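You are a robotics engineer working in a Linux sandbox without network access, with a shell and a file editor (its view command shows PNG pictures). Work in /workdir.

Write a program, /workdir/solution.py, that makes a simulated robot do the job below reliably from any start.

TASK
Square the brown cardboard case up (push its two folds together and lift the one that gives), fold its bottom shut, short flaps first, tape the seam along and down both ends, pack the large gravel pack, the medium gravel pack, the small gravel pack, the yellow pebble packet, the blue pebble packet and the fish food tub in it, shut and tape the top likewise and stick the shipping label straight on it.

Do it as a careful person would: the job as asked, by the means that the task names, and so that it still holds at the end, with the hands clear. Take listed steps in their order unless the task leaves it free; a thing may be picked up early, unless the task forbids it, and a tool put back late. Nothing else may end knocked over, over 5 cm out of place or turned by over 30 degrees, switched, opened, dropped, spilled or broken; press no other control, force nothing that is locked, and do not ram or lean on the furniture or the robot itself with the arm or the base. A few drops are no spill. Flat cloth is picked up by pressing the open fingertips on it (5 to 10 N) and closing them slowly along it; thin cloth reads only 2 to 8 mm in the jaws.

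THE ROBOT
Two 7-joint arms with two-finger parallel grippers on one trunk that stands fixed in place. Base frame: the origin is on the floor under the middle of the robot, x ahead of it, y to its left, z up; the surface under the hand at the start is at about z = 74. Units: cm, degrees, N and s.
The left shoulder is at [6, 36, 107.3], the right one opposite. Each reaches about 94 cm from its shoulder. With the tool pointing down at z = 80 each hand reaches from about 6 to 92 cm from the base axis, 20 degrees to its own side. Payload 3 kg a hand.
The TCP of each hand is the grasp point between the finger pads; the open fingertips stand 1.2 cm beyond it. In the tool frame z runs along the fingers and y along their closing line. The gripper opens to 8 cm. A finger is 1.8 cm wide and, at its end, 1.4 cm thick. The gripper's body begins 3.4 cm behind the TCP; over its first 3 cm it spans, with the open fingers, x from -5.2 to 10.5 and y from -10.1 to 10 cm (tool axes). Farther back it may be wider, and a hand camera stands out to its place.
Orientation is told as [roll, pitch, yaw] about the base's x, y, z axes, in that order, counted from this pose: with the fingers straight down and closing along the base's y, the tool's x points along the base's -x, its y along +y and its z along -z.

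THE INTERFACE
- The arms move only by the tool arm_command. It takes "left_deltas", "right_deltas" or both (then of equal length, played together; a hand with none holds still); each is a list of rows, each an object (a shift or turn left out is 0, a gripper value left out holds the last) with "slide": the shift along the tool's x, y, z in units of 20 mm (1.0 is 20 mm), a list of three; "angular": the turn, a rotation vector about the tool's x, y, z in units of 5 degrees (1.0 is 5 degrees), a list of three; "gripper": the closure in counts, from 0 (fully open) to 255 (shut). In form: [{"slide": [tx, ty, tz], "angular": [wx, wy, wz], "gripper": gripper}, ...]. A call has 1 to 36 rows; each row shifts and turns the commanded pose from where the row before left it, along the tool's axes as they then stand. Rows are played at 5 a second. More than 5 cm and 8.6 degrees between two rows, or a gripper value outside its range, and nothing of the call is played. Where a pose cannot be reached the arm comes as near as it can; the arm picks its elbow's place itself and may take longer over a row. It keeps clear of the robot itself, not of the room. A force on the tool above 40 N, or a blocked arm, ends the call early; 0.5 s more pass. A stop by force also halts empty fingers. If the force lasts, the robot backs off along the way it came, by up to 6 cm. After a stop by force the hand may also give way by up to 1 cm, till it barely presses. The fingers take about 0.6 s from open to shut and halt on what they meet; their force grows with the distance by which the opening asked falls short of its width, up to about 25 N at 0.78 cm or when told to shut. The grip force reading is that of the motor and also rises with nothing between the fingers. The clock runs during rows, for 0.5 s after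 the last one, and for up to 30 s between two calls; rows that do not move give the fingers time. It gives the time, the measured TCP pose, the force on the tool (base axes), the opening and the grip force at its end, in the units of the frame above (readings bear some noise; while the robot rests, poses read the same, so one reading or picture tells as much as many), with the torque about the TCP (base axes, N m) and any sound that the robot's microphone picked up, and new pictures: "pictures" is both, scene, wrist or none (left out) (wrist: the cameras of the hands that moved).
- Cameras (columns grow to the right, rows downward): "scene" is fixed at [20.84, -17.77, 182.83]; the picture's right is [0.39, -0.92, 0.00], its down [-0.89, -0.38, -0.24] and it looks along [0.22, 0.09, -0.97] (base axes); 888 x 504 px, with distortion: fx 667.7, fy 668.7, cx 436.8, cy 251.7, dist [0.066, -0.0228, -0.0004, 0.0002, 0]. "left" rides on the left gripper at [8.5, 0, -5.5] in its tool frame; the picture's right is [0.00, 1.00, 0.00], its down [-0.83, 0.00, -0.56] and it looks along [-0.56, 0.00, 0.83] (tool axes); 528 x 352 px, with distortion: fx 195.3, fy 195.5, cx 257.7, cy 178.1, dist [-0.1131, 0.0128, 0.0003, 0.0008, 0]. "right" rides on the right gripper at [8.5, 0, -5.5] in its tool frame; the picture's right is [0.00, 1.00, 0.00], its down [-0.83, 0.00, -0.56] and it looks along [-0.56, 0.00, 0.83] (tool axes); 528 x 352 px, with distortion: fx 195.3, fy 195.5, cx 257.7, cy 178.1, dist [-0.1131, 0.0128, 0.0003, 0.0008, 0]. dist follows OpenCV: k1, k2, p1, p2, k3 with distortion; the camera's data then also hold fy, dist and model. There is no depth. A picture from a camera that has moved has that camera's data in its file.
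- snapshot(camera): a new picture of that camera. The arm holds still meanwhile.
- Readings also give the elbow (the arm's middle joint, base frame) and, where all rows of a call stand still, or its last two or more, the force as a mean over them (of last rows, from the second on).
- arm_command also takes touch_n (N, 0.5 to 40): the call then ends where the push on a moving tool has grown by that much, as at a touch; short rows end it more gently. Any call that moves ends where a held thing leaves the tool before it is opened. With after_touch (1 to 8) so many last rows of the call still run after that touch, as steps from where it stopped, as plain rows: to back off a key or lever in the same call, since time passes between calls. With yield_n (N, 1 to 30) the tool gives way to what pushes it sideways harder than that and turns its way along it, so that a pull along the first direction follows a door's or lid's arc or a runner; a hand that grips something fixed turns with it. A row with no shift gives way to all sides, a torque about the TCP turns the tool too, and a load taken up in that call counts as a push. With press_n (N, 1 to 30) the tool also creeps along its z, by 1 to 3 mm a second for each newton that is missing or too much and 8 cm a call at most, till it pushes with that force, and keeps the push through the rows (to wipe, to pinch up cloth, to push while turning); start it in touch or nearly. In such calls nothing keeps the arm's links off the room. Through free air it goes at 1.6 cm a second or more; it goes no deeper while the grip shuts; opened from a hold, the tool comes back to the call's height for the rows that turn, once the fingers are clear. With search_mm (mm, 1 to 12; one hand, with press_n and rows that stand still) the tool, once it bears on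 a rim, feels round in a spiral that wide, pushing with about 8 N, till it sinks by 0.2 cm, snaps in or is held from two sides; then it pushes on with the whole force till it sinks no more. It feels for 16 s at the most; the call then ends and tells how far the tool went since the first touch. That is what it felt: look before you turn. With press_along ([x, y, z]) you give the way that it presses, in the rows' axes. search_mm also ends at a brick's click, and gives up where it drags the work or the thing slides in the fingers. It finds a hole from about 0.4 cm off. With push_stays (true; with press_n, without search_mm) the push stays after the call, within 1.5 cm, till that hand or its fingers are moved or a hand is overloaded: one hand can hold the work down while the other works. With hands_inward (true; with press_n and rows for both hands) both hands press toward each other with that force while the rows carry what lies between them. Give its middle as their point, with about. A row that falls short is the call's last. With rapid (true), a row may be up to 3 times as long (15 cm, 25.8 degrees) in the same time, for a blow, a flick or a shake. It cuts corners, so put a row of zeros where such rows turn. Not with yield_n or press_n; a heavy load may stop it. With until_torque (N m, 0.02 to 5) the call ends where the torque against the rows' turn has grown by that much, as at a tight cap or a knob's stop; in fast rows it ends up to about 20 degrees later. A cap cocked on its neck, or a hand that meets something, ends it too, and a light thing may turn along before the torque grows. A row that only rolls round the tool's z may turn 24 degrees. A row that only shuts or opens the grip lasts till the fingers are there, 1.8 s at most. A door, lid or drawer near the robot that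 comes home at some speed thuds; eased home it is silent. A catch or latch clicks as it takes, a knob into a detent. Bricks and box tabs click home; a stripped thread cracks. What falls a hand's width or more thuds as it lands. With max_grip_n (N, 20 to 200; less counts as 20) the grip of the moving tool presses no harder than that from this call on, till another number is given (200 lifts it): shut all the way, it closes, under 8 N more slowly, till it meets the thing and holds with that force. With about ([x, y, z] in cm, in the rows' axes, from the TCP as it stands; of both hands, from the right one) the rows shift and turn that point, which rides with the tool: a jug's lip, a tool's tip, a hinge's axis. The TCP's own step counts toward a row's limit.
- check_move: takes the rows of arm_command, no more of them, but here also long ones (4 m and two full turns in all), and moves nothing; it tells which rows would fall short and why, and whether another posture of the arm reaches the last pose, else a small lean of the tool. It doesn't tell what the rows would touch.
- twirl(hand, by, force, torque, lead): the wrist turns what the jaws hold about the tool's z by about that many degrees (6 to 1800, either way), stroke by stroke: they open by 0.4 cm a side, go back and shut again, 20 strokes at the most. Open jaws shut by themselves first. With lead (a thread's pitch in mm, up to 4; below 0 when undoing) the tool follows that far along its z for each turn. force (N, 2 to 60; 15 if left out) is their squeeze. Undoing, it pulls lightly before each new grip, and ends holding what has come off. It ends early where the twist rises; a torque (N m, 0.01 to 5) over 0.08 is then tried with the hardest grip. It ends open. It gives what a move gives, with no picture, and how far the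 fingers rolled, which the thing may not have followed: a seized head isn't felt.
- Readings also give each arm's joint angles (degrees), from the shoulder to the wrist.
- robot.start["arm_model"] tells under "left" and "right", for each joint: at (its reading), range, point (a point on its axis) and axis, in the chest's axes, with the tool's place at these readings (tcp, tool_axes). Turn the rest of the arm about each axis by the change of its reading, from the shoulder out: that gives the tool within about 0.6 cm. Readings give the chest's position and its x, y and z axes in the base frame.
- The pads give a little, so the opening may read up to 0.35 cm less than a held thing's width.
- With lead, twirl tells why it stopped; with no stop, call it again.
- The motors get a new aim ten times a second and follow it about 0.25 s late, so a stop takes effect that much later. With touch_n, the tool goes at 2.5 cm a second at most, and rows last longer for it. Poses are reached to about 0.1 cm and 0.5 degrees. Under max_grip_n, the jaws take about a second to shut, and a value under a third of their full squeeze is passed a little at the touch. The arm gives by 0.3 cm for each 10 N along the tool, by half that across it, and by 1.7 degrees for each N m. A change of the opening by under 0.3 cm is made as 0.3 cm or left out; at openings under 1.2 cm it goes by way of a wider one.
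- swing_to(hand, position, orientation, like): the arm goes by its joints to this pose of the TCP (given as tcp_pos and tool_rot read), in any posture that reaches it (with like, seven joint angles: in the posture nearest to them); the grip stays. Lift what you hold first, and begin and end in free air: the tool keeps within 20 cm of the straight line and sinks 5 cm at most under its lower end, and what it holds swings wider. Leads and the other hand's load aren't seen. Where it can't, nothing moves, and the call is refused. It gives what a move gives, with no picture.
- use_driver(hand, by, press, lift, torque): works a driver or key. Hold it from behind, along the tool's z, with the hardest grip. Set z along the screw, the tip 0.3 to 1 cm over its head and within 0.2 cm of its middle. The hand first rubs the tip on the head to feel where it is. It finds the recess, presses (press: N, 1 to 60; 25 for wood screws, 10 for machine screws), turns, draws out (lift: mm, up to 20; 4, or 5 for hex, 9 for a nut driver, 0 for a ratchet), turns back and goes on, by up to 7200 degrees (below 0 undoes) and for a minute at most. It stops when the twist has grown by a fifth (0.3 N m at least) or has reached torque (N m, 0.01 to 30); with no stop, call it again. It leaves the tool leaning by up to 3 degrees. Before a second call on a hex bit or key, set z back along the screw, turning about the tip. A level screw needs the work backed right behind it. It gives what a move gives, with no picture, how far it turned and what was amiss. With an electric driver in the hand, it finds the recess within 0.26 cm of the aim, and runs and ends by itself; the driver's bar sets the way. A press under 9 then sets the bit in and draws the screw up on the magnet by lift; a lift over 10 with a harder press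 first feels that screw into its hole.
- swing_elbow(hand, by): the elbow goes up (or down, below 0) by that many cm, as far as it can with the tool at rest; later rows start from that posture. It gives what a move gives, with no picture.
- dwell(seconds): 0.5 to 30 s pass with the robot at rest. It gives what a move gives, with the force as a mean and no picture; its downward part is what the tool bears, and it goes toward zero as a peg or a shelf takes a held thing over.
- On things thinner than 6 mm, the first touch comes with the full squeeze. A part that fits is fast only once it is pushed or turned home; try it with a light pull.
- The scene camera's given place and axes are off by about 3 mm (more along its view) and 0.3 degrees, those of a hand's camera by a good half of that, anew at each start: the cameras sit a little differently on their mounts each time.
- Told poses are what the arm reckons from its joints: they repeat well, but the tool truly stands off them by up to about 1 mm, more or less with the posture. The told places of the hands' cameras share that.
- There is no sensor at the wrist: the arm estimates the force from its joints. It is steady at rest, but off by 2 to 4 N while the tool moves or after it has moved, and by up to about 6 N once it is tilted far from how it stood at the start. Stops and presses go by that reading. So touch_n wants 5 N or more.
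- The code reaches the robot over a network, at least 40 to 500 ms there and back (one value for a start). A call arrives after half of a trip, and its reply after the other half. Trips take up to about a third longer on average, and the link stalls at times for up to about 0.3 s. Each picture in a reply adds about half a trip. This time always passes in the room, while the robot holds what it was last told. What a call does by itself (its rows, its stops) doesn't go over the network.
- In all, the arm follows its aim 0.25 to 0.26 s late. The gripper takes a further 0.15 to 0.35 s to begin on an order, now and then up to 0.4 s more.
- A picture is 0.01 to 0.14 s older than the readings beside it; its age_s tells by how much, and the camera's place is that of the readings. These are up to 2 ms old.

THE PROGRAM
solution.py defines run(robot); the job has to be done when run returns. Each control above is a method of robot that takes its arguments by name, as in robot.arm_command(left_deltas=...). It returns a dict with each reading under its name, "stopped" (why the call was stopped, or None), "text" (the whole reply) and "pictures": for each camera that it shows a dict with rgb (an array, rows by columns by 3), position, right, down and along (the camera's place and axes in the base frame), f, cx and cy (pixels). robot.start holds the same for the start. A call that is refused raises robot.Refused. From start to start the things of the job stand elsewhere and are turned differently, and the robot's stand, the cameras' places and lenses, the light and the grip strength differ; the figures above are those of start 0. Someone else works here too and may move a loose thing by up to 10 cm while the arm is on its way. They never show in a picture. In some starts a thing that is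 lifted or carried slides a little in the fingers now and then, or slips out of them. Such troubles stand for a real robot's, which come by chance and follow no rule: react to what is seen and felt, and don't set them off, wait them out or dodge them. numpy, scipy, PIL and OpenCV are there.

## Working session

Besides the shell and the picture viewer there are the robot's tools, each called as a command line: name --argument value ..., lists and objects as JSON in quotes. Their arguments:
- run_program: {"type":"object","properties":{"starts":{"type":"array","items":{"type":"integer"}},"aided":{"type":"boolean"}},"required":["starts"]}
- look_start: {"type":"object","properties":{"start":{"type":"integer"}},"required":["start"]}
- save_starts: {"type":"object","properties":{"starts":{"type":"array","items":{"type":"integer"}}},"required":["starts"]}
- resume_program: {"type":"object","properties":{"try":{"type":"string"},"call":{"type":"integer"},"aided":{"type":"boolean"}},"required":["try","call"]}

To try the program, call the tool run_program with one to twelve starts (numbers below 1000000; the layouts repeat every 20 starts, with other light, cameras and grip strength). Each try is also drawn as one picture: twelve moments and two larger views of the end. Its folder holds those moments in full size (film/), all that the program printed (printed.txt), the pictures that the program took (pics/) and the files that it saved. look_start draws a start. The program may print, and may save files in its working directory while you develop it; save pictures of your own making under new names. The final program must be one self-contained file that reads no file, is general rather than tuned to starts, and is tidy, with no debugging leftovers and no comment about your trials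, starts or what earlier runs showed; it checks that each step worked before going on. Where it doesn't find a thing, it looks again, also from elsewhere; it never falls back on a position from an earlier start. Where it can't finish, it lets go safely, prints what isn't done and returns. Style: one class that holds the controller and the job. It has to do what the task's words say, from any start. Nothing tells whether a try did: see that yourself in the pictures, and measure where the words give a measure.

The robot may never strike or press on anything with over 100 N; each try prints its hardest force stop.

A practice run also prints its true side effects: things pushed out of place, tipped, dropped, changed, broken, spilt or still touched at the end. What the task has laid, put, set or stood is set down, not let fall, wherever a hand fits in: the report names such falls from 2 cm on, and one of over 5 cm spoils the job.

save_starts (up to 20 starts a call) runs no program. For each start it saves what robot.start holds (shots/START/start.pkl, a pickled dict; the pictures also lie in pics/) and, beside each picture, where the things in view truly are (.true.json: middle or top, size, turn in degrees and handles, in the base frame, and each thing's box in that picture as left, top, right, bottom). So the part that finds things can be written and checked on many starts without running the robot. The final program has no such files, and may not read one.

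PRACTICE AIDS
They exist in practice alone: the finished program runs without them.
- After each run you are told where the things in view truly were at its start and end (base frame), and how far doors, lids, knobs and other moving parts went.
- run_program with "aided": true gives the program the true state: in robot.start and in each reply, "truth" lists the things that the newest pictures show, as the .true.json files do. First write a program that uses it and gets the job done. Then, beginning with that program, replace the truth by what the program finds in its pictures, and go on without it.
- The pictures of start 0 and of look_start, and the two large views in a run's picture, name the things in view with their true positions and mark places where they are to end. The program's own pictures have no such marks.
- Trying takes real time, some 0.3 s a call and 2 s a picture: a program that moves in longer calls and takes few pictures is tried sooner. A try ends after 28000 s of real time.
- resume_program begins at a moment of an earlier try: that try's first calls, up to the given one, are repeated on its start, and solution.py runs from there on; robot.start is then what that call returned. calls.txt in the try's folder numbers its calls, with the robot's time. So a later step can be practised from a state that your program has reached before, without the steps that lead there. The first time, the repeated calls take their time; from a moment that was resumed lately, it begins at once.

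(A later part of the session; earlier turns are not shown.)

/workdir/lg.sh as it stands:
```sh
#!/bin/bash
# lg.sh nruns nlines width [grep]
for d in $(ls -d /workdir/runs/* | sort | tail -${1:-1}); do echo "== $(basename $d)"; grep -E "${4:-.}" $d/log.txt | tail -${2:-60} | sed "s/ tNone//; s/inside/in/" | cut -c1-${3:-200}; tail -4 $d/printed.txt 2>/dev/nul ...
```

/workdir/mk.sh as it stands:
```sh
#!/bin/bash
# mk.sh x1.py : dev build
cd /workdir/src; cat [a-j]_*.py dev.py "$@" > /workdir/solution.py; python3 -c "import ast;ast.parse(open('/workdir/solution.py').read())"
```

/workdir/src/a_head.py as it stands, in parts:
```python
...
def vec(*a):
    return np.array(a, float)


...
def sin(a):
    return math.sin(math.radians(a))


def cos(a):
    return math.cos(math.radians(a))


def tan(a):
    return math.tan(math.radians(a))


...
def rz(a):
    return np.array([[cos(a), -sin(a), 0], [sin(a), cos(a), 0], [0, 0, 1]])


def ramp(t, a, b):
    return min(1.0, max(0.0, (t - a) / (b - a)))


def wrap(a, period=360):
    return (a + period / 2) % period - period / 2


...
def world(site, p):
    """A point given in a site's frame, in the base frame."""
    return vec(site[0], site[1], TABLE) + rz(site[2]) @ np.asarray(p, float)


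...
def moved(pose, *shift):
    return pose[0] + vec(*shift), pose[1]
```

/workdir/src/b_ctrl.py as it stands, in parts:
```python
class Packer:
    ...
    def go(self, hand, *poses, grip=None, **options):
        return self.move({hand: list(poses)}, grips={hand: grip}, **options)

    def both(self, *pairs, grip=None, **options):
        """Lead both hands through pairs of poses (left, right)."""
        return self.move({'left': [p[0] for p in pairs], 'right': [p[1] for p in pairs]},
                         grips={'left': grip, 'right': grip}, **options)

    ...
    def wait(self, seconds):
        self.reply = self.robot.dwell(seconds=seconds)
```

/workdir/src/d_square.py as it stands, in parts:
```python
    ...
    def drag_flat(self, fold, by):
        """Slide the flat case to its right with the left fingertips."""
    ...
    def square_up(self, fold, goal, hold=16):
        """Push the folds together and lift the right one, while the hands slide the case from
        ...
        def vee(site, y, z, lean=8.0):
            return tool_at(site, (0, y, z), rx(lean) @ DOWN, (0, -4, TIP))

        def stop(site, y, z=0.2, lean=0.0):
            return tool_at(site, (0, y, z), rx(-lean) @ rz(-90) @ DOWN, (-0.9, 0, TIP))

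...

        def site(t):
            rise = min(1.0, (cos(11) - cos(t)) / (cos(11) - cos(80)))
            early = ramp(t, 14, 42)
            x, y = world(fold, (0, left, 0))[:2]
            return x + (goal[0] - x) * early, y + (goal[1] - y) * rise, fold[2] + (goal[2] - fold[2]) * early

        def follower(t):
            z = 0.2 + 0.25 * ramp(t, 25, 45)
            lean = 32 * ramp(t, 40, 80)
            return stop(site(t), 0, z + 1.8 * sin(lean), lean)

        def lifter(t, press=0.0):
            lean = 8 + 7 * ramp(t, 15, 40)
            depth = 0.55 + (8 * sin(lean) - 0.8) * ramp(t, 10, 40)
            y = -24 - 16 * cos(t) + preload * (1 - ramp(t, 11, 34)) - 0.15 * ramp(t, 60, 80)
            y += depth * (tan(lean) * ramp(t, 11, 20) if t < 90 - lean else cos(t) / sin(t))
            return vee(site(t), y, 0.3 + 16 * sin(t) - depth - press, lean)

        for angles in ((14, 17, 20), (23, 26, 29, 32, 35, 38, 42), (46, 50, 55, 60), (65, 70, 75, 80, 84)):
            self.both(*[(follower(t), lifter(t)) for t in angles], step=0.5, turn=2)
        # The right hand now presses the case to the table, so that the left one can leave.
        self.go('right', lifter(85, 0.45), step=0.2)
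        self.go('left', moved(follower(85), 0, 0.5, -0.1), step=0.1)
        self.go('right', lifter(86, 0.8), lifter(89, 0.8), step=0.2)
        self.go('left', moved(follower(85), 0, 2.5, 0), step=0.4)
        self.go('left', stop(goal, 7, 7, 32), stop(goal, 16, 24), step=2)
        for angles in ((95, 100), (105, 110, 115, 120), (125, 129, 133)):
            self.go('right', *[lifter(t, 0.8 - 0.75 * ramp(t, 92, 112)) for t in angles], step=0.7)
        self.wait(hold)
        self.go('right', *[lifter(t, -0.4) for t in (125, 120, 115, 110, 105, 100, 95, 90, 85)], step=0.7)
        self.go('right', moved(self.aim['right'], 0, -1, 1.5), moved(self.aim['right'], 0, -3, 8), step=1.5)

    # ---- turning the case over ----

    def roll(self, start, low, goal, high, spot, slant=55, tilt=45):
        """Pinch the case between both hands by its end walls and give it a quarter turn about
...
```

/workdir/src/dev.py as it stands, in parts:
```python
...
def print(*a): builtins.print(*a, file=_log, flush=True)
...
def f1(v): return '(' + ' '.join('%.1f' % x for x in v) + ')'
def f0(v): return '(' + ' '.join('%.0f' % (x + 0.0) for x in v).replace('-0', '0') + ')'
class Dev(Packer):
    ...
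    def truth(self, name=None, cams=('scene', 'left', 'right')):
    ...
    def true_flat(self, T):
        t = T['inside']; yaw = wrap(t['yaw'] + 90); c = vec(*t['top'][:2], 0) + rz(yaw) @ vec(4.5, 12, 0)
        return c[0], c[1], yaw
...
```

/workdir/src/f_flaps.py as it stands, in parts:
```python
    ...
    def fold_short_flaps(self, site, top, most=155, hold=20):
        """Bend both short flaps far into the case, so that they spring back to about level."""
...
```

```bash
cd /workdir; cat src/dev.py src/x2.py; ls runs | tail -15
```

```text
import sys, pickle, os, builtins
_log = open('log.txt', 'w')
def print(*a): builtins.print(*a, file=_log, flush=True)
np.set_printoptions(precision=2, suppress=True, linewidth=200)
def short(n):
    for a, b in (('brown cardboard case ', ''), ('brown cardboard ', ''), (' flap', ''), ('bottom', 'B'), ('top', 'T'), (' wall', 'W'), ('front', 'f'), ('back', 'b'), ('left', 'l'), ('right', 'r'), (' gravel pack', ''), (' pebble packet', ''), ('fish food ', ''), ('blue tape ', ''), ('shipping ', ''), ('order ', ''), (' ', '')): n = n.replace(a, b)
    return n
def f1(v): return '(' + ' '.join('%.1f' % x for x in v) + ')'
def f0(v): return '(' + ' '.join('%.0f' % (x + 0.0) for x in v).replace('-0', '0') + ')'
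class Dev(Packer):
    verbose = True
    fmt = '%s=%.0f'
    show = ('case',)
    def T(self, o=None): return {short(t['name']): t for t in (o or self.reply).get('truth') or []}
    def state(self, T):
        s = ' '.join(self.fmt % (k, t['now']) for k, t in sorted(T.items()) if 'now' in t and abs(t['now']) > 0.6 and not (k == 'bW' and ('lW' in T or 'rW' in T)) and not (k == 'rW' and 'lW' in T))
        for k in self.show:
            if k in T: s += ' %s%s y%.0f t%s' % (k, f1(T[k].get('centre') or T[k]['top']), T[k]['yaw'], T[k].get('tilt'))
        return s
    def where(self):
        f = sys._getframe(2)
        while f.f_code.co_name in ('go', 'both', 'shift', 'move', 'grip', 'swing', 'wait'): f = f.f_back
        return '%s:%d' % (f.f_code.co_name[:9], f.f_lineno)
    def note(self, hands, extra=''):
        if not self.verbose or self.where() == getattr(self, 'quiet', None): return
        o = self.reply
        heard = [l for l in o['text'].split('\n') if l.startswith('heard')]
        print(self.where(), *['%s%s F%s' % (h[0].upper(), f1(o[h + '_tcp_pos']), f0(o[h + '_contact_force'])) + (' w%.2f' % o[h + '_width'] if 0.05 < o[h + '_width'] < 7.9 else '') for h in hands], self.state(self.T()), extra, *heard)
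    def move(self, ways, *a, **k):
        try: r = super().move(ways, *a, **k)
        except Trouble as e:
            v, self.verbose = self.verbose, True
            self.note(('left', 'right'), 'TROUBLE ' + str(e)[:150]); self.verbose = v
            print('    q', f0(self.reply['left_joint angles']), f0(self.reply['right_joint angles']), [l[:200] for l in self.reply['text'].split('\n') if l.startswith(('note', 'short', 'the'))])
            raise
        self.note(ways, 'touch' if r else ''); return r
    def grip(self, hand, *a, **k):
        r = super().grip(hand, *a, **k); self.note((hand,)); return r
    def truth(self, name=None, cams=('scene', 'left', 'right')):
        T = {}; ims = []
        for c in cams:
            o = self.robot.snapshot(camera=c); p = o['pictures'][c]; T.update(self.T(o))
            ims.append(cv2.resize(p['rgb'], (620, 352), interpolation=cv2.INTER_AREA) if c == 'scene' else p['rgb'])
            if name: pickle.dump((p, o.get('truth')), open(name + '_' + c + '.pkl', 'wb'))
        if name: cv2.imwrite(name + '.png', np.hstack(ims)[:, :, ::-1])
        print('  truth', name, 't=%.0f' % self.reply['clock'], self.state(T))
        return T
    def true_flat(self, T):
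        t = T['inside']; yaw = wrap(t['yaw'] + 90); c = vec(*t['top'][:2], 0) + rz(yaw) @ vec(4.5, 12, 0)
        return c[0], c[1], yaw
def run(robot):
    b = Dev(robot)
    try: main(b)
    except Trouble as e:
        print('ABORT', e); b.truth('abort')
    except Exception:
        import traceback; print(traceback.format_exc()[-900:])
def main(b):
    T = b.T(); fold = b.true_flat(T); edge = T['label']['centre'][0] - 37.7; print('fold', f1(fold), edge)
    if fold[2] < -10:
        b.verbose = False; b.drag_flat(fold, 3); fold = b.true_flat(b.truth(None, ('left',))); print('fold', f1(fold))
    b.verbose = True
    x = min(55, max(43, edge + 19.5))
    b.square_up(fold, (x, min(fold[1] - 10, -14), 0))
    T = b.truth('s1', ('scene', 'right')); t = T['inside']; yaw = wrap(t['yaw'] + 90)
    c = vec(*t['top'][:2], 0) + rz(yaw) @ vec(4.5, 0, 0)
    site = (min(52.8, max(46, edge + 19)), -29, 0)
    b.show = ('inside',)
    b.roll((c[0], c[1], yaw), 8.3, site, 13, (0, 4), tilt=30 + 15 * ramp(x, 43, 50))
    print(f0(b.reply['left_joint angles']), f0(b.reply['right_joint angles']))
    T = b.truth('s2', ('scene', 'right')); t = T['inside']; site = (*t['top'][:2], wrap(t['yaw'] + 90))
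    b.fold_short_flaps(site, 18.15)
    b.fold_long_flaps(site, 18.15)
    b.truth('s3')
044_start0
045_start0
045_start12
045_start2
045_start6
046_start2
046_start6
047_start12
047_start15
047_start2
047_start6
048_start15
048_start6
049_start15
049_start6
```

```bash
cd /workdir; cat lib0.py | grep -n -A22 "def gunpose"; cat gun.py gt.py | head -150; cat geo.py show.py crop.py
```

```text
90:def gunpose(c,az,phi,pitch=21,ug=-4.8):
91-    s=V(cosd(az),sind(az),0); z=V(0,0,1)
92-    u=-(cosd(phi)*s+sind(phi)*z); v=-sind(phi)*s+cosd(phi)*z; G=np.column_stack([u,v,np.cross(u,v)])
93-    return V(*c)+G@V(ug-14.1,3.35,0),G@rot(0,-pitch,0)
94-
95-def run(robot):
96-    b=B(robot)
97-    try: main(b)
98-    except Abort:
99-        print('ABORT',[l[:300] for l in b.o['text'].split('\n') if ':' not in l[:26] or 'stopped' in l[:10]]); b.st(); print(b.o['left_joint angles'],b.o['right_joint angles'],b.o['left_elbow'],b.o['right_elbow']); truth(b,'abort')
NAT={'left':[0,0,0,125,0,55,0],'right':[0,0,0,125,0,55,0]}
def holdseam(b,c,top,y=8,lean=20,dz=0.):
    R=Rx(-lean)@rot(0,0,-90); p=V(c[0],c[1]+y,top+0.1+dz)-R@V(0.9,0,1.2)
    return p,R
def turn_to(b,h,p1,R1,long=False,n=30):
    p0,R0_=b.cp(h),b.cR(h); w=Rot.from_matrix(R1@R0_.T).as_rotvec(); a=np.linalg.norm(w)
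    if long: w=w/a*(a-2*np.pi)
    b.path(**{h:[(p0+(p1-p0)*t,Rot.from_rotvec(w*t).as_matrix()@R0_) for t in np.linspace(0,1,n+1)[1:]]})
X,Y,top=50.15,-30.1,92.15
def G(y,z,phi): return gunpose(V(X,Y-y,z+0.25),-90,phi)
def mv(b,tag,*w,**k):
    b.path(right=[G(*x) for x in w],**k); o=b.o; T={short(t['name']):t for t in o['truth']}
    print(tag,np.round(w[-1],2),'F',o['right_contact_force'],o['right_torque'][0],'w',o['right_width'],'L',o['left_contact_force'][2],'q4',round(o['right_joint angles'][3]),T['inside']['top'] if 'inside' in T else '',*[l for l in o['text'].split('\n') if l.startswith('heard')])
import numpy as np, cv2, pickle
def K(p): return np.array([[p['f'],0,p['cx']],[0,p['fy'],p['cy']],[0,0,1.]])
def C(p): return np.column_stack([p['right'],p['down'],p['along']])
def proj(p,X):
    X=np.asarray(X,float); Y=(X.reshape(-1,3)-p['position'])@C(p)
    x=Y[:,0]/Y[:,2]; y=Y[:,1]/Y[:,2]; r2=x*x+y*y; k1,k2,p1,p2,k3=p['dist']
    d=1+k1*r2+k2*r2*r2+k3*r2**3
    u=x*d+2*p1*x*y+p2*(r2+2*x*x); v=y*d+p1*(r2+2*y*y)+2*p2*x*y
    o=np.column_stack([p['f']*u+p['cx'],p['fy']*v+p['cy']]); o[(Y[:,2]<0.1)|(r2>6)]=-1e4
    return o.reshape(X.shape[:-1]+(2,))
def ortho(p,o,a,b,ra,rb,res=0.05):
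    A,Bv=np.meshgrid(np.arange(ra[0],ra[1],res),np.arange(rb[0],rb[1],res))
    X=np.asarray(o,float)+A[...,None]*np.asarray(a,float)+Bv[...,None]*np.asarray(b,float)
    uv=proj(p,X).astype(np.float32)
    return cv2.remap(p['rgb'],uv[...,0],uv[...,1],cv2.INTER_CUBIC)[:,:,::-1].copy()
def grid(im,ra,rb,res,step=1):
    for a in np.arange(np.ceil(ra[0]),ra[1],step):
        x=int((a-ra[0])/res); cv2.line(im,(x,0),(x,8),(0,255,0),1)
        for b in np.arange(np.ceil(rb[0]),rb[1],step): cv2.circle(im,(x,int((b-rb[0])/res)),1,(0,255,0),-1)
        if a%2==0: cv2.putText(im,'%d'%a,(x-6,20),0,0.4,(0,255,255),1)
    for b in np.arange(np.ceil(rb[0]),rb[1],step):
        if b%2==0: cv2.putText(im,'%d'%b,(0,int((b-rb[0])/res)+4),0,0.4,(0,255,255),1)
    return im
def load(f):
    p=pickle.load(open(f,'rb')); return p[0] if isinstance(p,tuple) else p
import sys,glob,os
from tools_mont import *
# usage: show.py pattern[,pattern] cols scale [run]
runs=sorted(glob.glob('runs/*'),key=lambda r:int(os.path.basename(r).split('_')[0]))
run=sys.argv[4] if len(sys.argv)>4 else runs[-1]
f=[]
for p in sys.argv[1].split(','): f+=sorted(glob.glob(run+'/'+p+'.png'))
print(run,len(f))
mont(f,'tmp/a.png',int(sys.argv[2]),float(sys.argv[3]))
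import cv2,numpy as np,glob,sys
# crop.py pats x0 y0 x1 y1 scale cols [run]
runs=sorted(glob.glob('/workdir/runs/*')); r=sys.argv[8] if len(sys.argv)>8 else runs[-1]
x0,y0,x1,y1=map(int,sys.argv[2:6]); s=float(sys.argv[6]); n=int(sys.argv[7]); ims=[]
for p in sys.argv[1].split(','):
    for f in sorted(glob.glob(r+'/'+p+'.png')):
        im=cv2.resize(cv2.imread(f)[y0:y1,x0:x1],None,fx=s,fy=s,interpolation=cv2.INTER_CUBIC if s>1 else cv2.INTER_AREA); cv2.putText(im,f.split('/')[-1][:-4],(3,14),0,.5,(0,255,255),1); ims.append(im)
while len(ims)%n: ims.append(ims[0]*0)
cv2.imwrite('/workdir/tmp/a.png',np.vstack([np.hstack(ims[i:i+n]) for i in range(0,len(ims),n)]))
```

View /workdir/start0/pics/000_scene.png

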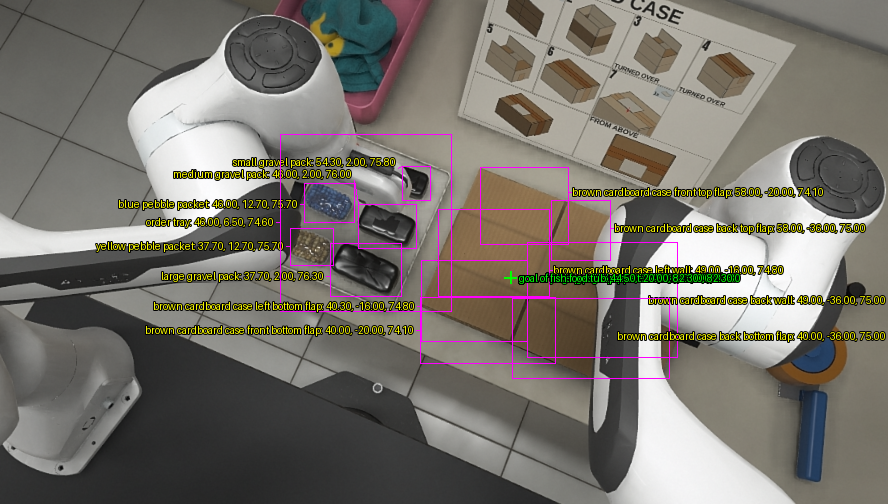

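```bash
cd /workdir/src; python3 - <<'E'
s=open('d_square.py').read()
a=s.index("        def site(t):"); b=s.index("        for angles in ((95, 100)")
new='''        def site(t):
            rise = min(1.0, (cos(11) - cos(t)) / (cos(11) - cos(70)))
            early = ramp(t, 14, 42)
            x, y = world(fold, (0, left, 0))[:2]
            return x + (goal[0] - x) * early, y + (goal[1] - y) * rise, fold[2] + (goal[2] - fold[2]) * early

        def at_foot(where, t):
            lean = 22 * ramp(t, 42, 70)
            return stop(where, 0, 0.2 + 0.25 * ramp(t, 25, 45) + 1.8 * sin(lean), lean)

        def on_wall(t, off=0.0):
            z = 3 + 0.7 * ramp(t, 45, 90)
            return stop(goal, off - (z - 0.5) / tan(t), z + off, 39 * ramp(t, 45, 90))

        def lifter(t, press=0.0, where=goal):
            lean = 8 + 7 * ramp(t, 15, 40)
            depth = 0.55 + (8 * sin(lean) - 0.8) * ramp(t, 10, 40)
            y = -24 - 16 * cos(t) + preload * (1 - ramp(t, 11, 34)) - 0.15 * ramp(t, 60, 80)
            y += depth * (tan(lean) * ramp(t, 11, 20) if t < 90 - lean else cos(t) / sin(t))
            return vee(where, y, 0.3 + 16 * sin(t) - depth - press, lean)

        for angles in ((14, 17, 20), (23, 26, 29, 32, 35, 38, 42), (46, 50, 55, 60), (65, 70)):
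            self.both(*[(at_foot(site(t), t), lifter(t, 0, site(t))) for t in angles], step=0.5, turn=2)
        self.wait(2)
        # Let the walls back down and set the left fingers higher, where they can follow the wall.
        self.both(*[(at_foot(goal, t), lifter(t)) for t in (65, 60, 55, 50, 45, 40)], step=0.7, turn=3)
        self.go('left', stop(goal, 0.8, 1.5), stop(goal, 0.5, 4), on_wall(40, 0.7), on_wall(40), step=0.7)
        for angles in ((45, 50, 55, 60), (65, 70, 75), (80, 85, 89)):
            self.both(*[(on_wall(t), lifter(t)) for t in angles], step=0.5, turn=2)
        # The right hand now presses the case to the table, so that the left one can leave.
        self.go('right', lifter(90, 0.7), step=0.2)
        self.go('left', moved(on_wall(89), 0, 0.6, 0), step=0.15)
        self.go('left', moved(on_wall(89), 0, 3, 0.5), stop(goal, 7, 9, 39), stop(goal, 16, 24), step=2)
'''
s=s[:a]+new+s[b:]
open('d_square.py','w').write(s)
E
cat > x2.py <<'E'
def main(b):
    T = b.T(); fold = b.true_flat(T); edge = T['label']['centre'][0] - 37.7; print('fold', f1(fold), edge)
    if fold[2] < -10:
        b.verbose = False; b.drag_flat(fold, 3); fold = b.true_flat(b.truth(None, ('left',))); print('fold', f1(fold))
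    b.verbose = True
    x = min(55, max(43, edge + 19.5))
    b.square_up(fold, (x, min(fold[1] - 10, -14), 0))
    T = b.truth('s1', ('scene', 'right')); t = T['inside']; yaw = wrap(t['yaw'] + 90)
    c = vec(*t['top'][:2], 0) + rz(yaw) @ vec(4.5, 0, 0)
    site = (min(52.8, max(46, edge + 19)), -29, 0)
    b.show = ('inside',)
    b.roll((c[0], c[1], yaw), 8.3, site, 13, (0, 4), tilt=30 + 15 * ramp(x, 43, 50))
    print(f0(b.reply['left_joint angles']), f0(b.reply['right_joint angles']))
    T = b.truth('s2', ('scene', 'right')); t = T['inside']; site = (*t['top'][:2], wrap(t['yaw'] + 90))
    b.fold_short_flaps(site, 18.15)
    b.truth('s3')
E
cd ..; ./mk.sh x2.py
```

```text
(no output)
```

run_program --starts '[15,6]' --aided true

```text
start 15: the program ran to its end; ended at 139 s after 52 calls; force stops 0; side effects: none; picture: runs/050_start15/film.png
truly, at the start (base frame, cm): brown cardboard case middle [38.9, -24.4, 74.1], turned -92.0 degrees; large gravel pack middle [32.7, 2.0, 76.3], turned -92.0 degrees; brown cardboard case inside top [34.5, -24.3, 82.3], turned -92.0 degrees; medium gravel pack middle [41.0, 2.0, 76.0], turned -89.0 degrees; small gravel pack middle [49.3, 2.0, 75.8], turned -86.0 degrees; yellow pebble packet middle [32.7, 12.7, 75.7], turned -88.0 degrees; blue pebble packet middle [41.0, 12.7, 75.7], turned -93.0 degrees; fish food tub middle [49.3, 12.7, 76.3], turned -90.0 degrees; shipping label middle [61.5, -55.0, 81.5], turned -90.0 degrees; brown cardboard case back wall middle [38.4, -40.4, 75.0], turned to 178.0 degrees (shut 90.0, open 0.0); brown cardboard case left wall middle [39.1, -20.4, 74.8], turned to 2.0 degrees (shut 90.0, open 0.0); brown cardboard case front top flap middle [48.0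, -24.7, 74.1], turned to 0.0 degrees (shut 90.0, open 0.0); brown cardboard case back top flap middle [47.4, -40.7, 75.0], turned to 0.0 degrees (shut 90.0, open 0.0); brown cardboard case left top flap middle [47.7, -20.7, 74.8], turned to 0.0 degrees (shut 90.0, open 0.0); teal t-shirt middle [71.1, 22.9, 77.4], its own corners (two of the hem, then the upper outer ends) [[72.3, 19.7, 75.2], [73.0, 22.3, 74.5], [79.8, 28.8, 74.5], [61.2, 20.2, 74.6]], the middle of its top edge [69.5, 27.3, 74.6], 21% lying open; brown cardboard case front bottom flap middle [29.9, -24.1, 74.1], turned to 0.0 degrees (shut 90.0, open 0.0)
truly, at the end (base frame, cm): brown cardboard case middle [37.9, -28.3, 87.0], turned -89.0 degrees; large gravel pack middle [32.7, 2.0, 76.3], turned -92.0 degrees; brown cardboard case inside top [46.1, -28.2, 91.5], turned -89.0 degrees; medium gravel pack middle [41.0, 2.0, 76.0], turned -89.0 degrees; small gravel pack middle [49.3, 2.0, 75.8], turned -86.0 degrees; yellow pebble packet middle [32.7, 12.7, 75.7], turned -88.0 degrees; blue pebble packet middle [41.0, 12.7, 75.7], turned -93.0 degrees; fish food tub middle [49.3, 12.7, 76.3], turned -90.0 degrees; shipping label middle [61.5, -55.0, 81.5], turned -90.0 degrees; brown cardboard case right bottom flap middle [46.2, -36.4, 91.6], turned to 91.3 degrees (shut 90.0, open 0.0); brown cardboard case left bottom flap middle [45.9, -20.2, 91.5], turned to 92.7 degrees (shut 90.0, open 0.0); brown cardboard case right wall middle [46.2, -40.4, 87.0], turned to 89.4 degrees (shut 90.0, open 0.0); brown cardboard case left wall middle [45.9, -16.1, 87.0], turned to 89.4 degrees (shut 90.0, open 0.0); brown cardboard case back bottom flap middle [54.2, -28.3, 96.1], turned to -0.0 degrees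 (shut 90.0, open 0.0); brown cardboard case front bottom flap middle [37.9, -28.3, 96.1], turned to 0.1 degrees (shut 90.0, open 0.0); brown cardboard case back wall middle [54.2, -28.3, 87.0], turned to 90.6 degrees (shut 90.0, open 0.0)
truly, parts that move: brown cardboard case back wall turns from 90 (shut) to 0 (open) degrees: 178 at the start, 46.2 to 178 on the way, 90.6 at the end; brown cardboard case left wall turns from 90 (shut) to 0 (open) degrees: 2 at the start, 2 to 133.8 on the way, 89.4 at the end; brown cardboard case front top flap turns from 90 (shut) to 0 (open) degrees: 0 at the start, 0 to 1 on the way, 1 at the end; brown cardboard case back top flap turns from 90 (shut) to 0 (open) degrees: 0 at the start, 0 to 0 on the way, -0 at the end; brown cardboard case left top flap turns from 90 (shut) to 0 (open) degrees: 0 at the start, 0 to 0 on the way, 0 at the end; brown cardboard case front bottom flap turns from 90 (shut) to 0 (open) degrees: 0 at the start, 0 to 0.1 on the way, 0.1 at the end; brown cardboard case left bottom flap turns from 90 (shut) to 0 (open) degrees: 0 at the start, 0 to 151.9 on the way, 92.7 at the end; brown cardboard case back bottom flap turns from 90 (shut) to 0 (open) degrees: 0 at the start, 0 to 0 on the way, -0 at the end

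start 6: the program ran to its end; ended at 141 s after 54 calls; force stops 0; side effects: none; picture: runs/050_start6/film.png
truly, at the start (base frame, cm): brown cardboard case middle [64.0, -10.0, 74.1], turned -90.0 degrees; large gravel pack middle [63.3, 14.9, 76.3], turned 2.0 degrees; brown cardboard case inside top [59.5, -10.0, 82.3], turned -90.0 degrees; medium gravel pack middle [62.7, 23.2, 76.0], turned 5.0 degrees; small gravel pack middle [62.0, 31.4, 75.8], turned 8.0 degrees; yellow pebble packet middle [52.6, 14.1, 75.7], turned 6.0 degrees; blue pebble packet middle [52.0, 22.3, 75.7], turned 1.0 degrees; fish food tub middle [51.4, 30.6, 76.3], turned 4.0 degrees; shipping label middle [81.5, -45.0, 81.5], turned -90.0 degrees; brown cardboard case back bottom flap middle [55.0, -26.0, 75.0], turned to 0.0 degrees (shut 90.0, open 0.0); brown cardboard case back wall middle [64.0, -26.0, 75.0], turned to 178.0 degrees (shut 90.0, open 0.0); brown cardboard case front bottom flap middle [55.0, -10.0, 74.1], turned to 0.0 degrees (shut 90.0, open 0.0); order tray middle [58.2, 22.8, 74.6], turned 4.0 degrees; brown cardboard case back top flap middle [73.1, -26.0, 75.0], turned to 0.0 degrees (shut 90.0, open 0.0); brown cardboard case left bottom flap middle [55.3, -6.0, 74.8], turned to 0.0 degrees (shut 90.0, open 0.0); brown cardboard case left wall middle [64.0, -6.0, 74.8], turned to 2.0 degrees (shut 90.0, open 0.0)
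truly, at the end (base frame, cm): brown cardboard case middle [44.9, -28.8, 87.0], turned -90.0 degrees; large gravel pack middle [63.3, 14.9, 76.3], turned 2.0 degrees; brown cardboard case inside top [53.0, -28.9, 91.5], turned -90.0 degrees; medium gravel pack middle [62.7, 23.2, 76.0], turned 5.0 degrees; small gravel pack middle [62.0, 31.4, 75.8], turned 8.0 degrees; yellow pebble packet middle [52.6, 14.1, 75.7], turned 6.0 degrees; blue pebble packet middle [52.0, 22.3, 75.7], turned 1.0 degrees; fish food tub middle [51.4, 30.6, 76.3], turned 4.0 degrees; shipping label middle [81.5, -45.0, 81.5], turned -90.0 degrees; brown cardboard case right bottom flap middle [53.0, -37.0, 91.6], turned to 91.5 degrees (shut 90.0, open 0.0); brown cardboard case left bottom flap middle [53.1, -20.8, 91.6], turned to 90.8 degrees (shut 90.0, open 0.0); brown cardboard case right wall middle [53.0, -41.1, 87.0], turned to 89.9 degrees (shut 90.0, open 0.0); brown cardboard case left wall middle [53.2, -16.7, 87.0], turned to 89.9 degrees (shut 90.0, open 0.0); brown cardboard case front bottom flap middle [44.9, -28.8, 96.1], turned to 0.0 degrees (shut 90.0, open 0.0); brown cardboard case back bottom flap middle [61.2, -29.0, 96.1], turned to -0.0 degrees (shut 90.0, open 0.0); brown cardboard case back wall middle [61.2, -29.0, 87.0], turned to 90.1 degrees (shut 90.0, open 0.0)
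truly, parts that move: brown cardboard case back bottom flap turns from 90 (shut) to 0 (open) degrees: 0 at the start, 0 to 0 on the way, -0 at the end; brown cardboard case back wall turns from 90 (shut) to 0 (open) degrees: 178 at the start, 46.4 to 178 on the way, 90.1 at the end; brown cardboard case front bottom flap turns from 90 (shut) to 0 (open) degrees: 0 at the start, 0 to 0 on the way, 0 at the end; brown cardboard case back top flap turns from 90 (shut) to 0 (open) degrees: 0 at the start, 0 to 0 on the way, -0 at the end; brown cardboard case left bottom flap turns from 90 (shut) to 0 (open) degrees: 0 at the start, 0 to 148.8 on the way, 90.8 at the end; brown cardboard case left wall turns from 90 (shut) to 0 (open) degrees: 2 at the start, 2 to 133.6 on the way, 89.9 at the end; brown cardboard case left top flap turns from 90 (shut) to 0 (open) degrees: 0 at the start, 0 to 0 on the way, -0 at the end; brown cardboard case front top flap turns from 90 (shut) to 0 (open) degrees: 0 at the start, 0 to 0.2 on the way, 0.2 at the end
```

```bash
cd /workdir; ./lg.sh 2 42 170
```

```text
== 050_start15
square_up:227 L(39.6 -10.9 75.3) F(-2 18 5) R(38.2 -47.7 78.8) F(1 -12 2) lW=2 case(39.0 -23.7 75.0) y-92 t4 
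square_up:227 L(39.6 -11.0 75.3) F(0 22 6) R(38.2 -47.7 78.8) F(1 -15 3) lW=12 case(39.0 -23.9 74.1) y-92 t0 
square_up:227 L(39.6 -11.1 75.4) F(-1 24 7) R(38.2 -47.7 78.8) F(1 -19 4) lW=12 case(39.1 -24.0 74.1) y-92 t0 
square_up:227 L(39.6 -11.1 75.4) F(0 28 9) R(38.3 -47.8 78.9) F(0 -21 4) lW=12 case(39.1 -24.0 74.1) y-92 t0 
square_up:227 L(39.6 -11.2 75.3) F(0 32 9) R(38.3 -47.8 78.9) F(0 -27 5) lW=12 case(39.1 -24.1 74.1) y-92 t0 
square_up:252 L(40.3 -12.2 75.3) F(-1 21 5) R(39.3 -48.4 81.0) F(0 -18 4) lW=20 case(39.9 -25.1 74.1) y-91 t0 
square_up:252 L(43.3 -15.6 75.5) F(-1 6 -1) R(43.3 -48.9 85.4) F(0 -5 2) lW=42 case(43.2 -28.6 74.2) y-90 t0 
square_up:252 L(43.4 -18.7 75.7) F(-2 6 -1) R(43.4 -48.5 88.7) F(0 -1 3) lW=61 case(43.3 -32.0 74.5) y-90 t2 
square_up:252 L(43.3 -20.8 75.7) F(0 6 -3) R(43.4 -48.3 89.9) F(0 -3 6) lW=71 case(43.2 -34.2 74.6) y-90 t2 
square_up:255 L(43.4 -21.4 75.5) F(-1 5 0) R(43.3 -54.9 85.0) F(1 -2 3) lW=40 case(43.2 -34.4 74.2) y-90 t0 
square_up:256 L(43.4 -24.3 78.4) F(-1 7 6) lW=37 case(43.2 -33.9 74.2) y-90 t0 
square_up:258 L(43.4 -22.8 79.0) F(-2 6 16) R(43.4 -50.8 88.5) F(1 -6 2) lW=57 case(43.2 -33.9 74.1) y-90 t0 
square_up:258 L(43.4 -21.6 78.1) F(0 6 2) R(43.4 -47.0 90.2) F(1 -2 4) lW=75 case(43.2 -34.5 74.1) y-90 t0 
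square_up:258 L(43.3 -20.8 78.1) F(-1 4 0) R(43.4 -43.6 90.7) F(1 -2 6) lW=89 case(43.2 -34.5 74.1) y-90 t0 
square_up:260 R(43.4 -43.4 90.7) F(-4 -3 22) lW=89 case(43.2 -34.5 74.1) y-90 t0 
square_up:261 L(43.3 -20.4 78.1) F(-1 0 0) lW=89 case(43.3 -34.5 74.1) y-90 t0 
square_up:262 L(43.3 -5.5 99.3) F(-1 2 0) lW=89 case(43.3 -34.5 74.1) y-90 t0 
square_up:264 R(43.5 -40.9 90.5) F(-2 2 16) lW=100 case(43.3 -34.5 74.1) y-90 t0 
square_up:264 R(43.4 -36.3 88.6) F(0 2 5) lW=120 case(43.3 -34.5 74.1) y-90 t0 
square_up:264 R(43.4 -34.1 86.3) F(-1 2 2) lW=134 case(43.3 -34.5 74.1) y-90 t0 
square_up:266 R(43.4 -44.5 91.0) F(1 2 1) lW=91 case(43.3 -34.3 74.1) y-90 t0 
square_up:267 R(43.4 -47.6 98.9) F(0 1 2) lW=91 case(43.3 -34.3 74.1) y-90 t0 
  truth s1 t=79 lW=91 case(43.3 -34.3 74.1) y-90 t0
roll:280 L(43.5 -19.0 86.0) F(-1 1 0) R(43.5 -49.7 85.8) F(-2 2 0) lW=91 
roll:281 L(43.5 -20.2 86.0) F(-1 2 0) R(43.5 -48.4 85.8) F(-1 0 0) lW=89 touch
roll:285 L(43.5 -20.4 86.0) F(-2 13 4) R(43.5 -48.2 86.0) F(-1 -8 0) lW=89 
roll:287 L(46.2 -15.1 94.3) F(-1 12 -1) R(46.2 -43.0 94.6) F(0 -10 1) lW=86 in(41.5 -28.3 90.8) y-90 
roll:288 L(49.9 -15.0 90.5) F(0 11 -1) R(49.7 -43.0 90.6) F(-1 -7 0) lW=86 in(46.1 -28.2 95.2) y-90 
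roll:289 L(49.9 -15.0 87.4) F(0 10 -1) R(49.6 -43.0 87.5) F(1 -9 0) lW=86 in(46.0 -28.2 92.1) y-90 
roll:290 L(49.9 -15.1 86.7) F(1 10 4) R(49.7 -43.0 86.8) F(0 -7 3) lW=86 in(46.2 -28.3 91.5) y-90 
roll:291 L(49.6 -14.2 86.7) F(0 -1 -1) R(49.7 -43.7 86.8) F(1 4 0) lW=86 in(46.0 -28.2 91.5) y-89 
roll:292 L(49.7 -9.0 102.7) F(0 -1 -2) R(49.8 -49.0 102.7) F(1 4 0) lW=86 in(46.0 -28.2 91.5) y-89 
(37 22 -9 109 78 83 23) (0 33 -38 96 40 130 -11)
  truth s2 t=101 lW=86 in(46.0 -28.2 91.5) y-89
fold_shor:304 L(45.7 -8.1 96.8) F(0 1 1) R(46.4 -48.4 96.9) F(0 1 2) lW=86 in(46.0 -28.2 91.5) y-89 
fold_shor:306 L(45.7 -14.5 94.0) F(-1 0 5) R(46.3 -42.0 94.0) F(0 3 8) lB=58 lW=89 rB=59 in(46.0 -28.2 91.5) y-89 
fold_shor:306 L(45.8 -14.8 92.0) F(-1 4 5) R(46.3 -41.6 92.0) F(2 -2 7) lB=88 lW=89 rB=89 in(46.1 -28.2 91.5) y-89 
fold_shor:306 L(45.8 -14.9 89.8) F(1 0 4) R(46.3 -41.6 89.9) F(-1 4 6) lB=124 lW=89 rB=125 in(46.1 -28.2 91.5) y-89 
fold_shor:306 L(45.6 -13.8 88.8) F(0 -2 2) R(46.2 -42.6 88.8) F(0 6 3) lB=149 lW=89 rB=149 in(46.0 -28.1 91.5) y-89 
fold_shor:308 L(45.8 -13.9 92.7) F(-2 0 -1) R(46.2 -42.5 92.8) F(0 2 1) lB=93 lW=89 rB=91 in(46.1 -28.2 91.5) y-89 
fold_shor:309 L(45.8 -10.9 104.7) F(0 1 -1) R(46.3 -45.5 104.8) F(0 2 0) lB=93 lW=89 rB=91 in(46.1 -28.2 91.5) y-89 
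  truth s3 t=138 fT=1 lB=93 lW=89 rB=91 in(46.1 -28.2 91.5) y-89
== 050_start6
square_up:227 L(64.1 3.4 75.3) F(-2 17 3) R(64.1 -33.3 78.9) F(2 -16 1) lW=2 case(64.1 -9.3 75.0) y-90 t4 
square_up:227 L(64.2 3.3 75.3) F(-1 17 3) R(64.1 -33.3 78.9) F(2 -17 2) lW=12 case(64.2 -9.5 74.1) y-90 t0 
square_up:227 L(64.2 3.2 75.3) F(-2 21 4) R(64.2 -33.3 78.9) F(1 -21 3) lW=12 case(64.2 -9.6 74.1) y-90 t0 
square_up:227 L(64.2 3.2 75.3) F(-2 24 4) R(64.2 -33.4 79.0) F(1 -24 3) lW=13 case(64.2 -9.6 74.1) y-90 t0 
square_up:227 L(64.3 3.1 75.3) F(-3 28 6) R(64.2 -33.4 79.0) F(1 -26 4) lW=13 case(64.2 -9.6 74.1) y-90 t0 
square_up:252 L(62.3 1.6 75.3) F(2 17 2) R(62.3 -34.4 81.2) F(2 -16 4) lW=21 case(62.3 -11.2 74.1) y-90 t0 
square_up:252 L(55.1 -3.6 75.4) F(0 2 0) R(55.1 -36.8 85.5) F(0 -3 3) lW=42 case(55.1 -16.5 74.2) y-90 t0 
square_up:252 L(55.0 -9.0 75.6) F(-2 2 -2) R(55.1 -38.5 88.8) F(0 -3 3) lW=61 case(55.0 -22.2 74.4) y-90 t1 
square_up:252 L(55.0 -12.6 75.7) F(-2 4 -4) R(55.1 -39.7 90.0) F(0 -4 5) lW=71 case(55.1 -25.8 74.5) y-90 t2 
square_up:255 L(55.1 -13.0 75.5) F(0 3 1) R(55.1 -46.3 85.1) F(1 -1 2) lW=40 case(55.1 -25.9 74.1) y-90 t0 
square_up:256 L(55.1 -15.7 78.3) F(-2 7 8) lW=37 case(55.1 -25.5 74.2) y-90 t0 
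square_up:258 L(55.2 -14.2 78.8) F(-5 4 13) R(55.1 -42.4 88.7) F(2 -6 2) lW=58 case(55.1 -25.5 74.1) y-90 t0 
square_up:258 L(55.0 -13.2 78.0) F(-1 2 1) R(55.1 -38.4 90.3) F(0 -3 4) lW=75 case(55.2 -26.0 74.1) y-90 t0 
square_up:258 L(55.0 -12.4 78.0) F(-2 -1 1) R(55.0 -35.0 90.8) F(0 -2 4) lW=90 case(55.1 -26.1 74.1) y-90 t0 
square_up:260 R(55.1 -34.8 90.7) F(-4 -3 18) lW=90 case(55.1 -26.1 74.1) y-90 t0 
square_up:261 L(55.0 -11.9 78.0) F(-1 -2 0) lW=90 case(55.2 -26.1 74.1) y-90 t0 
square_up:262 L(55.1 2.9 99.1) F(-1 -1 0) lW=90 case(55.2 -26.1 74.1) y-90 t0 
square_up:264 R(55.1 -32.2 90.5) F(1 0 13) lW=101 case(55.2 -26.1 74.1) y-90 t0 
square_up:264 R(55.0 -27.8 88.5) F(0 2 2) lW=120 case(55.2 -26.0 74.1) y-90 t0 
square_up:264 R(55.1 -25.6 86.4) F(0 0 0) lW=134 case(55.2 -26.0 74.1) y-90 t0 
square_up:266 R(55.1 -36.0 91.1) F(0 0 0) lW=91 case(55.2 -25.8 74.1) y-90 t0 
square_up:267 R(55.1 -39.1 99.0) F(0 1 1) lW=90 case(55.2 -25.8 74.1) y-90 t0 
  truth s1 t=83 lW=90 case(55.2 -25.8 74.1) y-90 t0
roll:280 L(55.5 -10.4 85.9) F(-2 -1 -3) R(55.5 -41.1 86.1) F(0 0 1) lW=90 
roll:281 L(55.5 -11.7 85.9) F(-3 2 -2) R(55.5 -39.8 86.0) F(0 -1 1) lW=90 touch
roll:285 L(55.6 -11.8 86.0) F(-2 10 -2) R(55.5 -39.6 86.0) F(0 -10 0) lW=90 
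roll:287 L(53.2 -15.1 94.4) F(-1 8 -3) R(53.0 -43.0 94.5) F(0 -9 3) lW=90 in(48.3 -29.0 90.8) y-90 
roll:288 L(56.8 -15.1 90.4) F(-1 10 -3) R(56.5 -43.0 90.6) F(0 -8 2) lW=90 in(52.9 -28.9 95.2) y-91 
roll:289 L(56.8 -15.1 87.4) F(-2 10 -2) R(56.6 -43.0 87.5) F(0 -8 2) lW=90 in(52.9 -28.9 92.2) y-91 
roll:290 L(56.8 -15.1 86.6) F(-4 9 0) R(56.5 -43.0 86.7) F(0 -9 4) lW=90 in(53.0 -29.0 91.5) y-91 
roll:291 L(56.6 -14.3 86.8) F(-3 -2 -4) R(56.6 -43.8 86.8) F(-1 1 1) lW=90 in(52.9 -28.9 91.5) y-90 
roll:292 L(56.5 -9.1 102.8) F(-2 -3 -3) R(56.5 -49.2 102.7) F(0 2 2) lW=90 in(52.9 -28.9 91.5) y-90 
(6 30 26 99 60 67 21) (-21 32 -10 88 38 119 -9)
  truth s2 t=104 lW=90 in(52.9 -28.9 91.5) y-90
fold_shor:304 L(52.9 -8.8 97.0) F(-1 -1 1) R(52.9 -49.1 97.0) F(1 -1 0) lW=90 in(52.9 -28.9 91.5) y-90 
fold_shor:306 L(52.9 -15.3 94.1) F(0 0 5) R(52.9 -42.6 94.0) F(0 2 6) lB=58 lW=90 rB=59 in(53.0 -28.9 91.5) y-91 
fold_shor:306 L(52.9 -15.6 92.1) F(-1 2 5) R(53.0 -42.4 92.1) F(0 -5 5) lB=87 lW=90 rB=87 in(53.1 -28.9 91.5) y-91 
fold_shor:306 L(52.9 -15.7 90.0) F(-1 -2 5) R(52.9 -42.2 89.9) F(0 2 5) lB=122 lW=90 rB=125 in(53.0 -28.9 91.5) y-91 
fold_shor:306 L(52.8 -14.6 88.9) F(-1 -5 1) R(52.9 -43.3 88.8) F(1 4 0) lB=147 lW=90 rB=150 in(53.0 -28.8 91.5) y-90 
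fold_shor:308 L(52.9 -14.6 92.8) F(1 0 0) R(52.9 -43.2 92.9) F(1 0 0) lB=91 lW=90 rB=92 in(53.0 -28.9 91.5) y-90 
fold_shor:309 L(52.9 -11.7 104.9) F(-2 -1 -1) R(52.9 -46.2 104.8) F(1 1 0) lB=91 lW=90 rB=92 in(53.0 -28.9 91.5) y-90 
  truth s3 t=140 lB=91 lW=90 rB=92 in(53.0 -28.9 91.5) y-90
```

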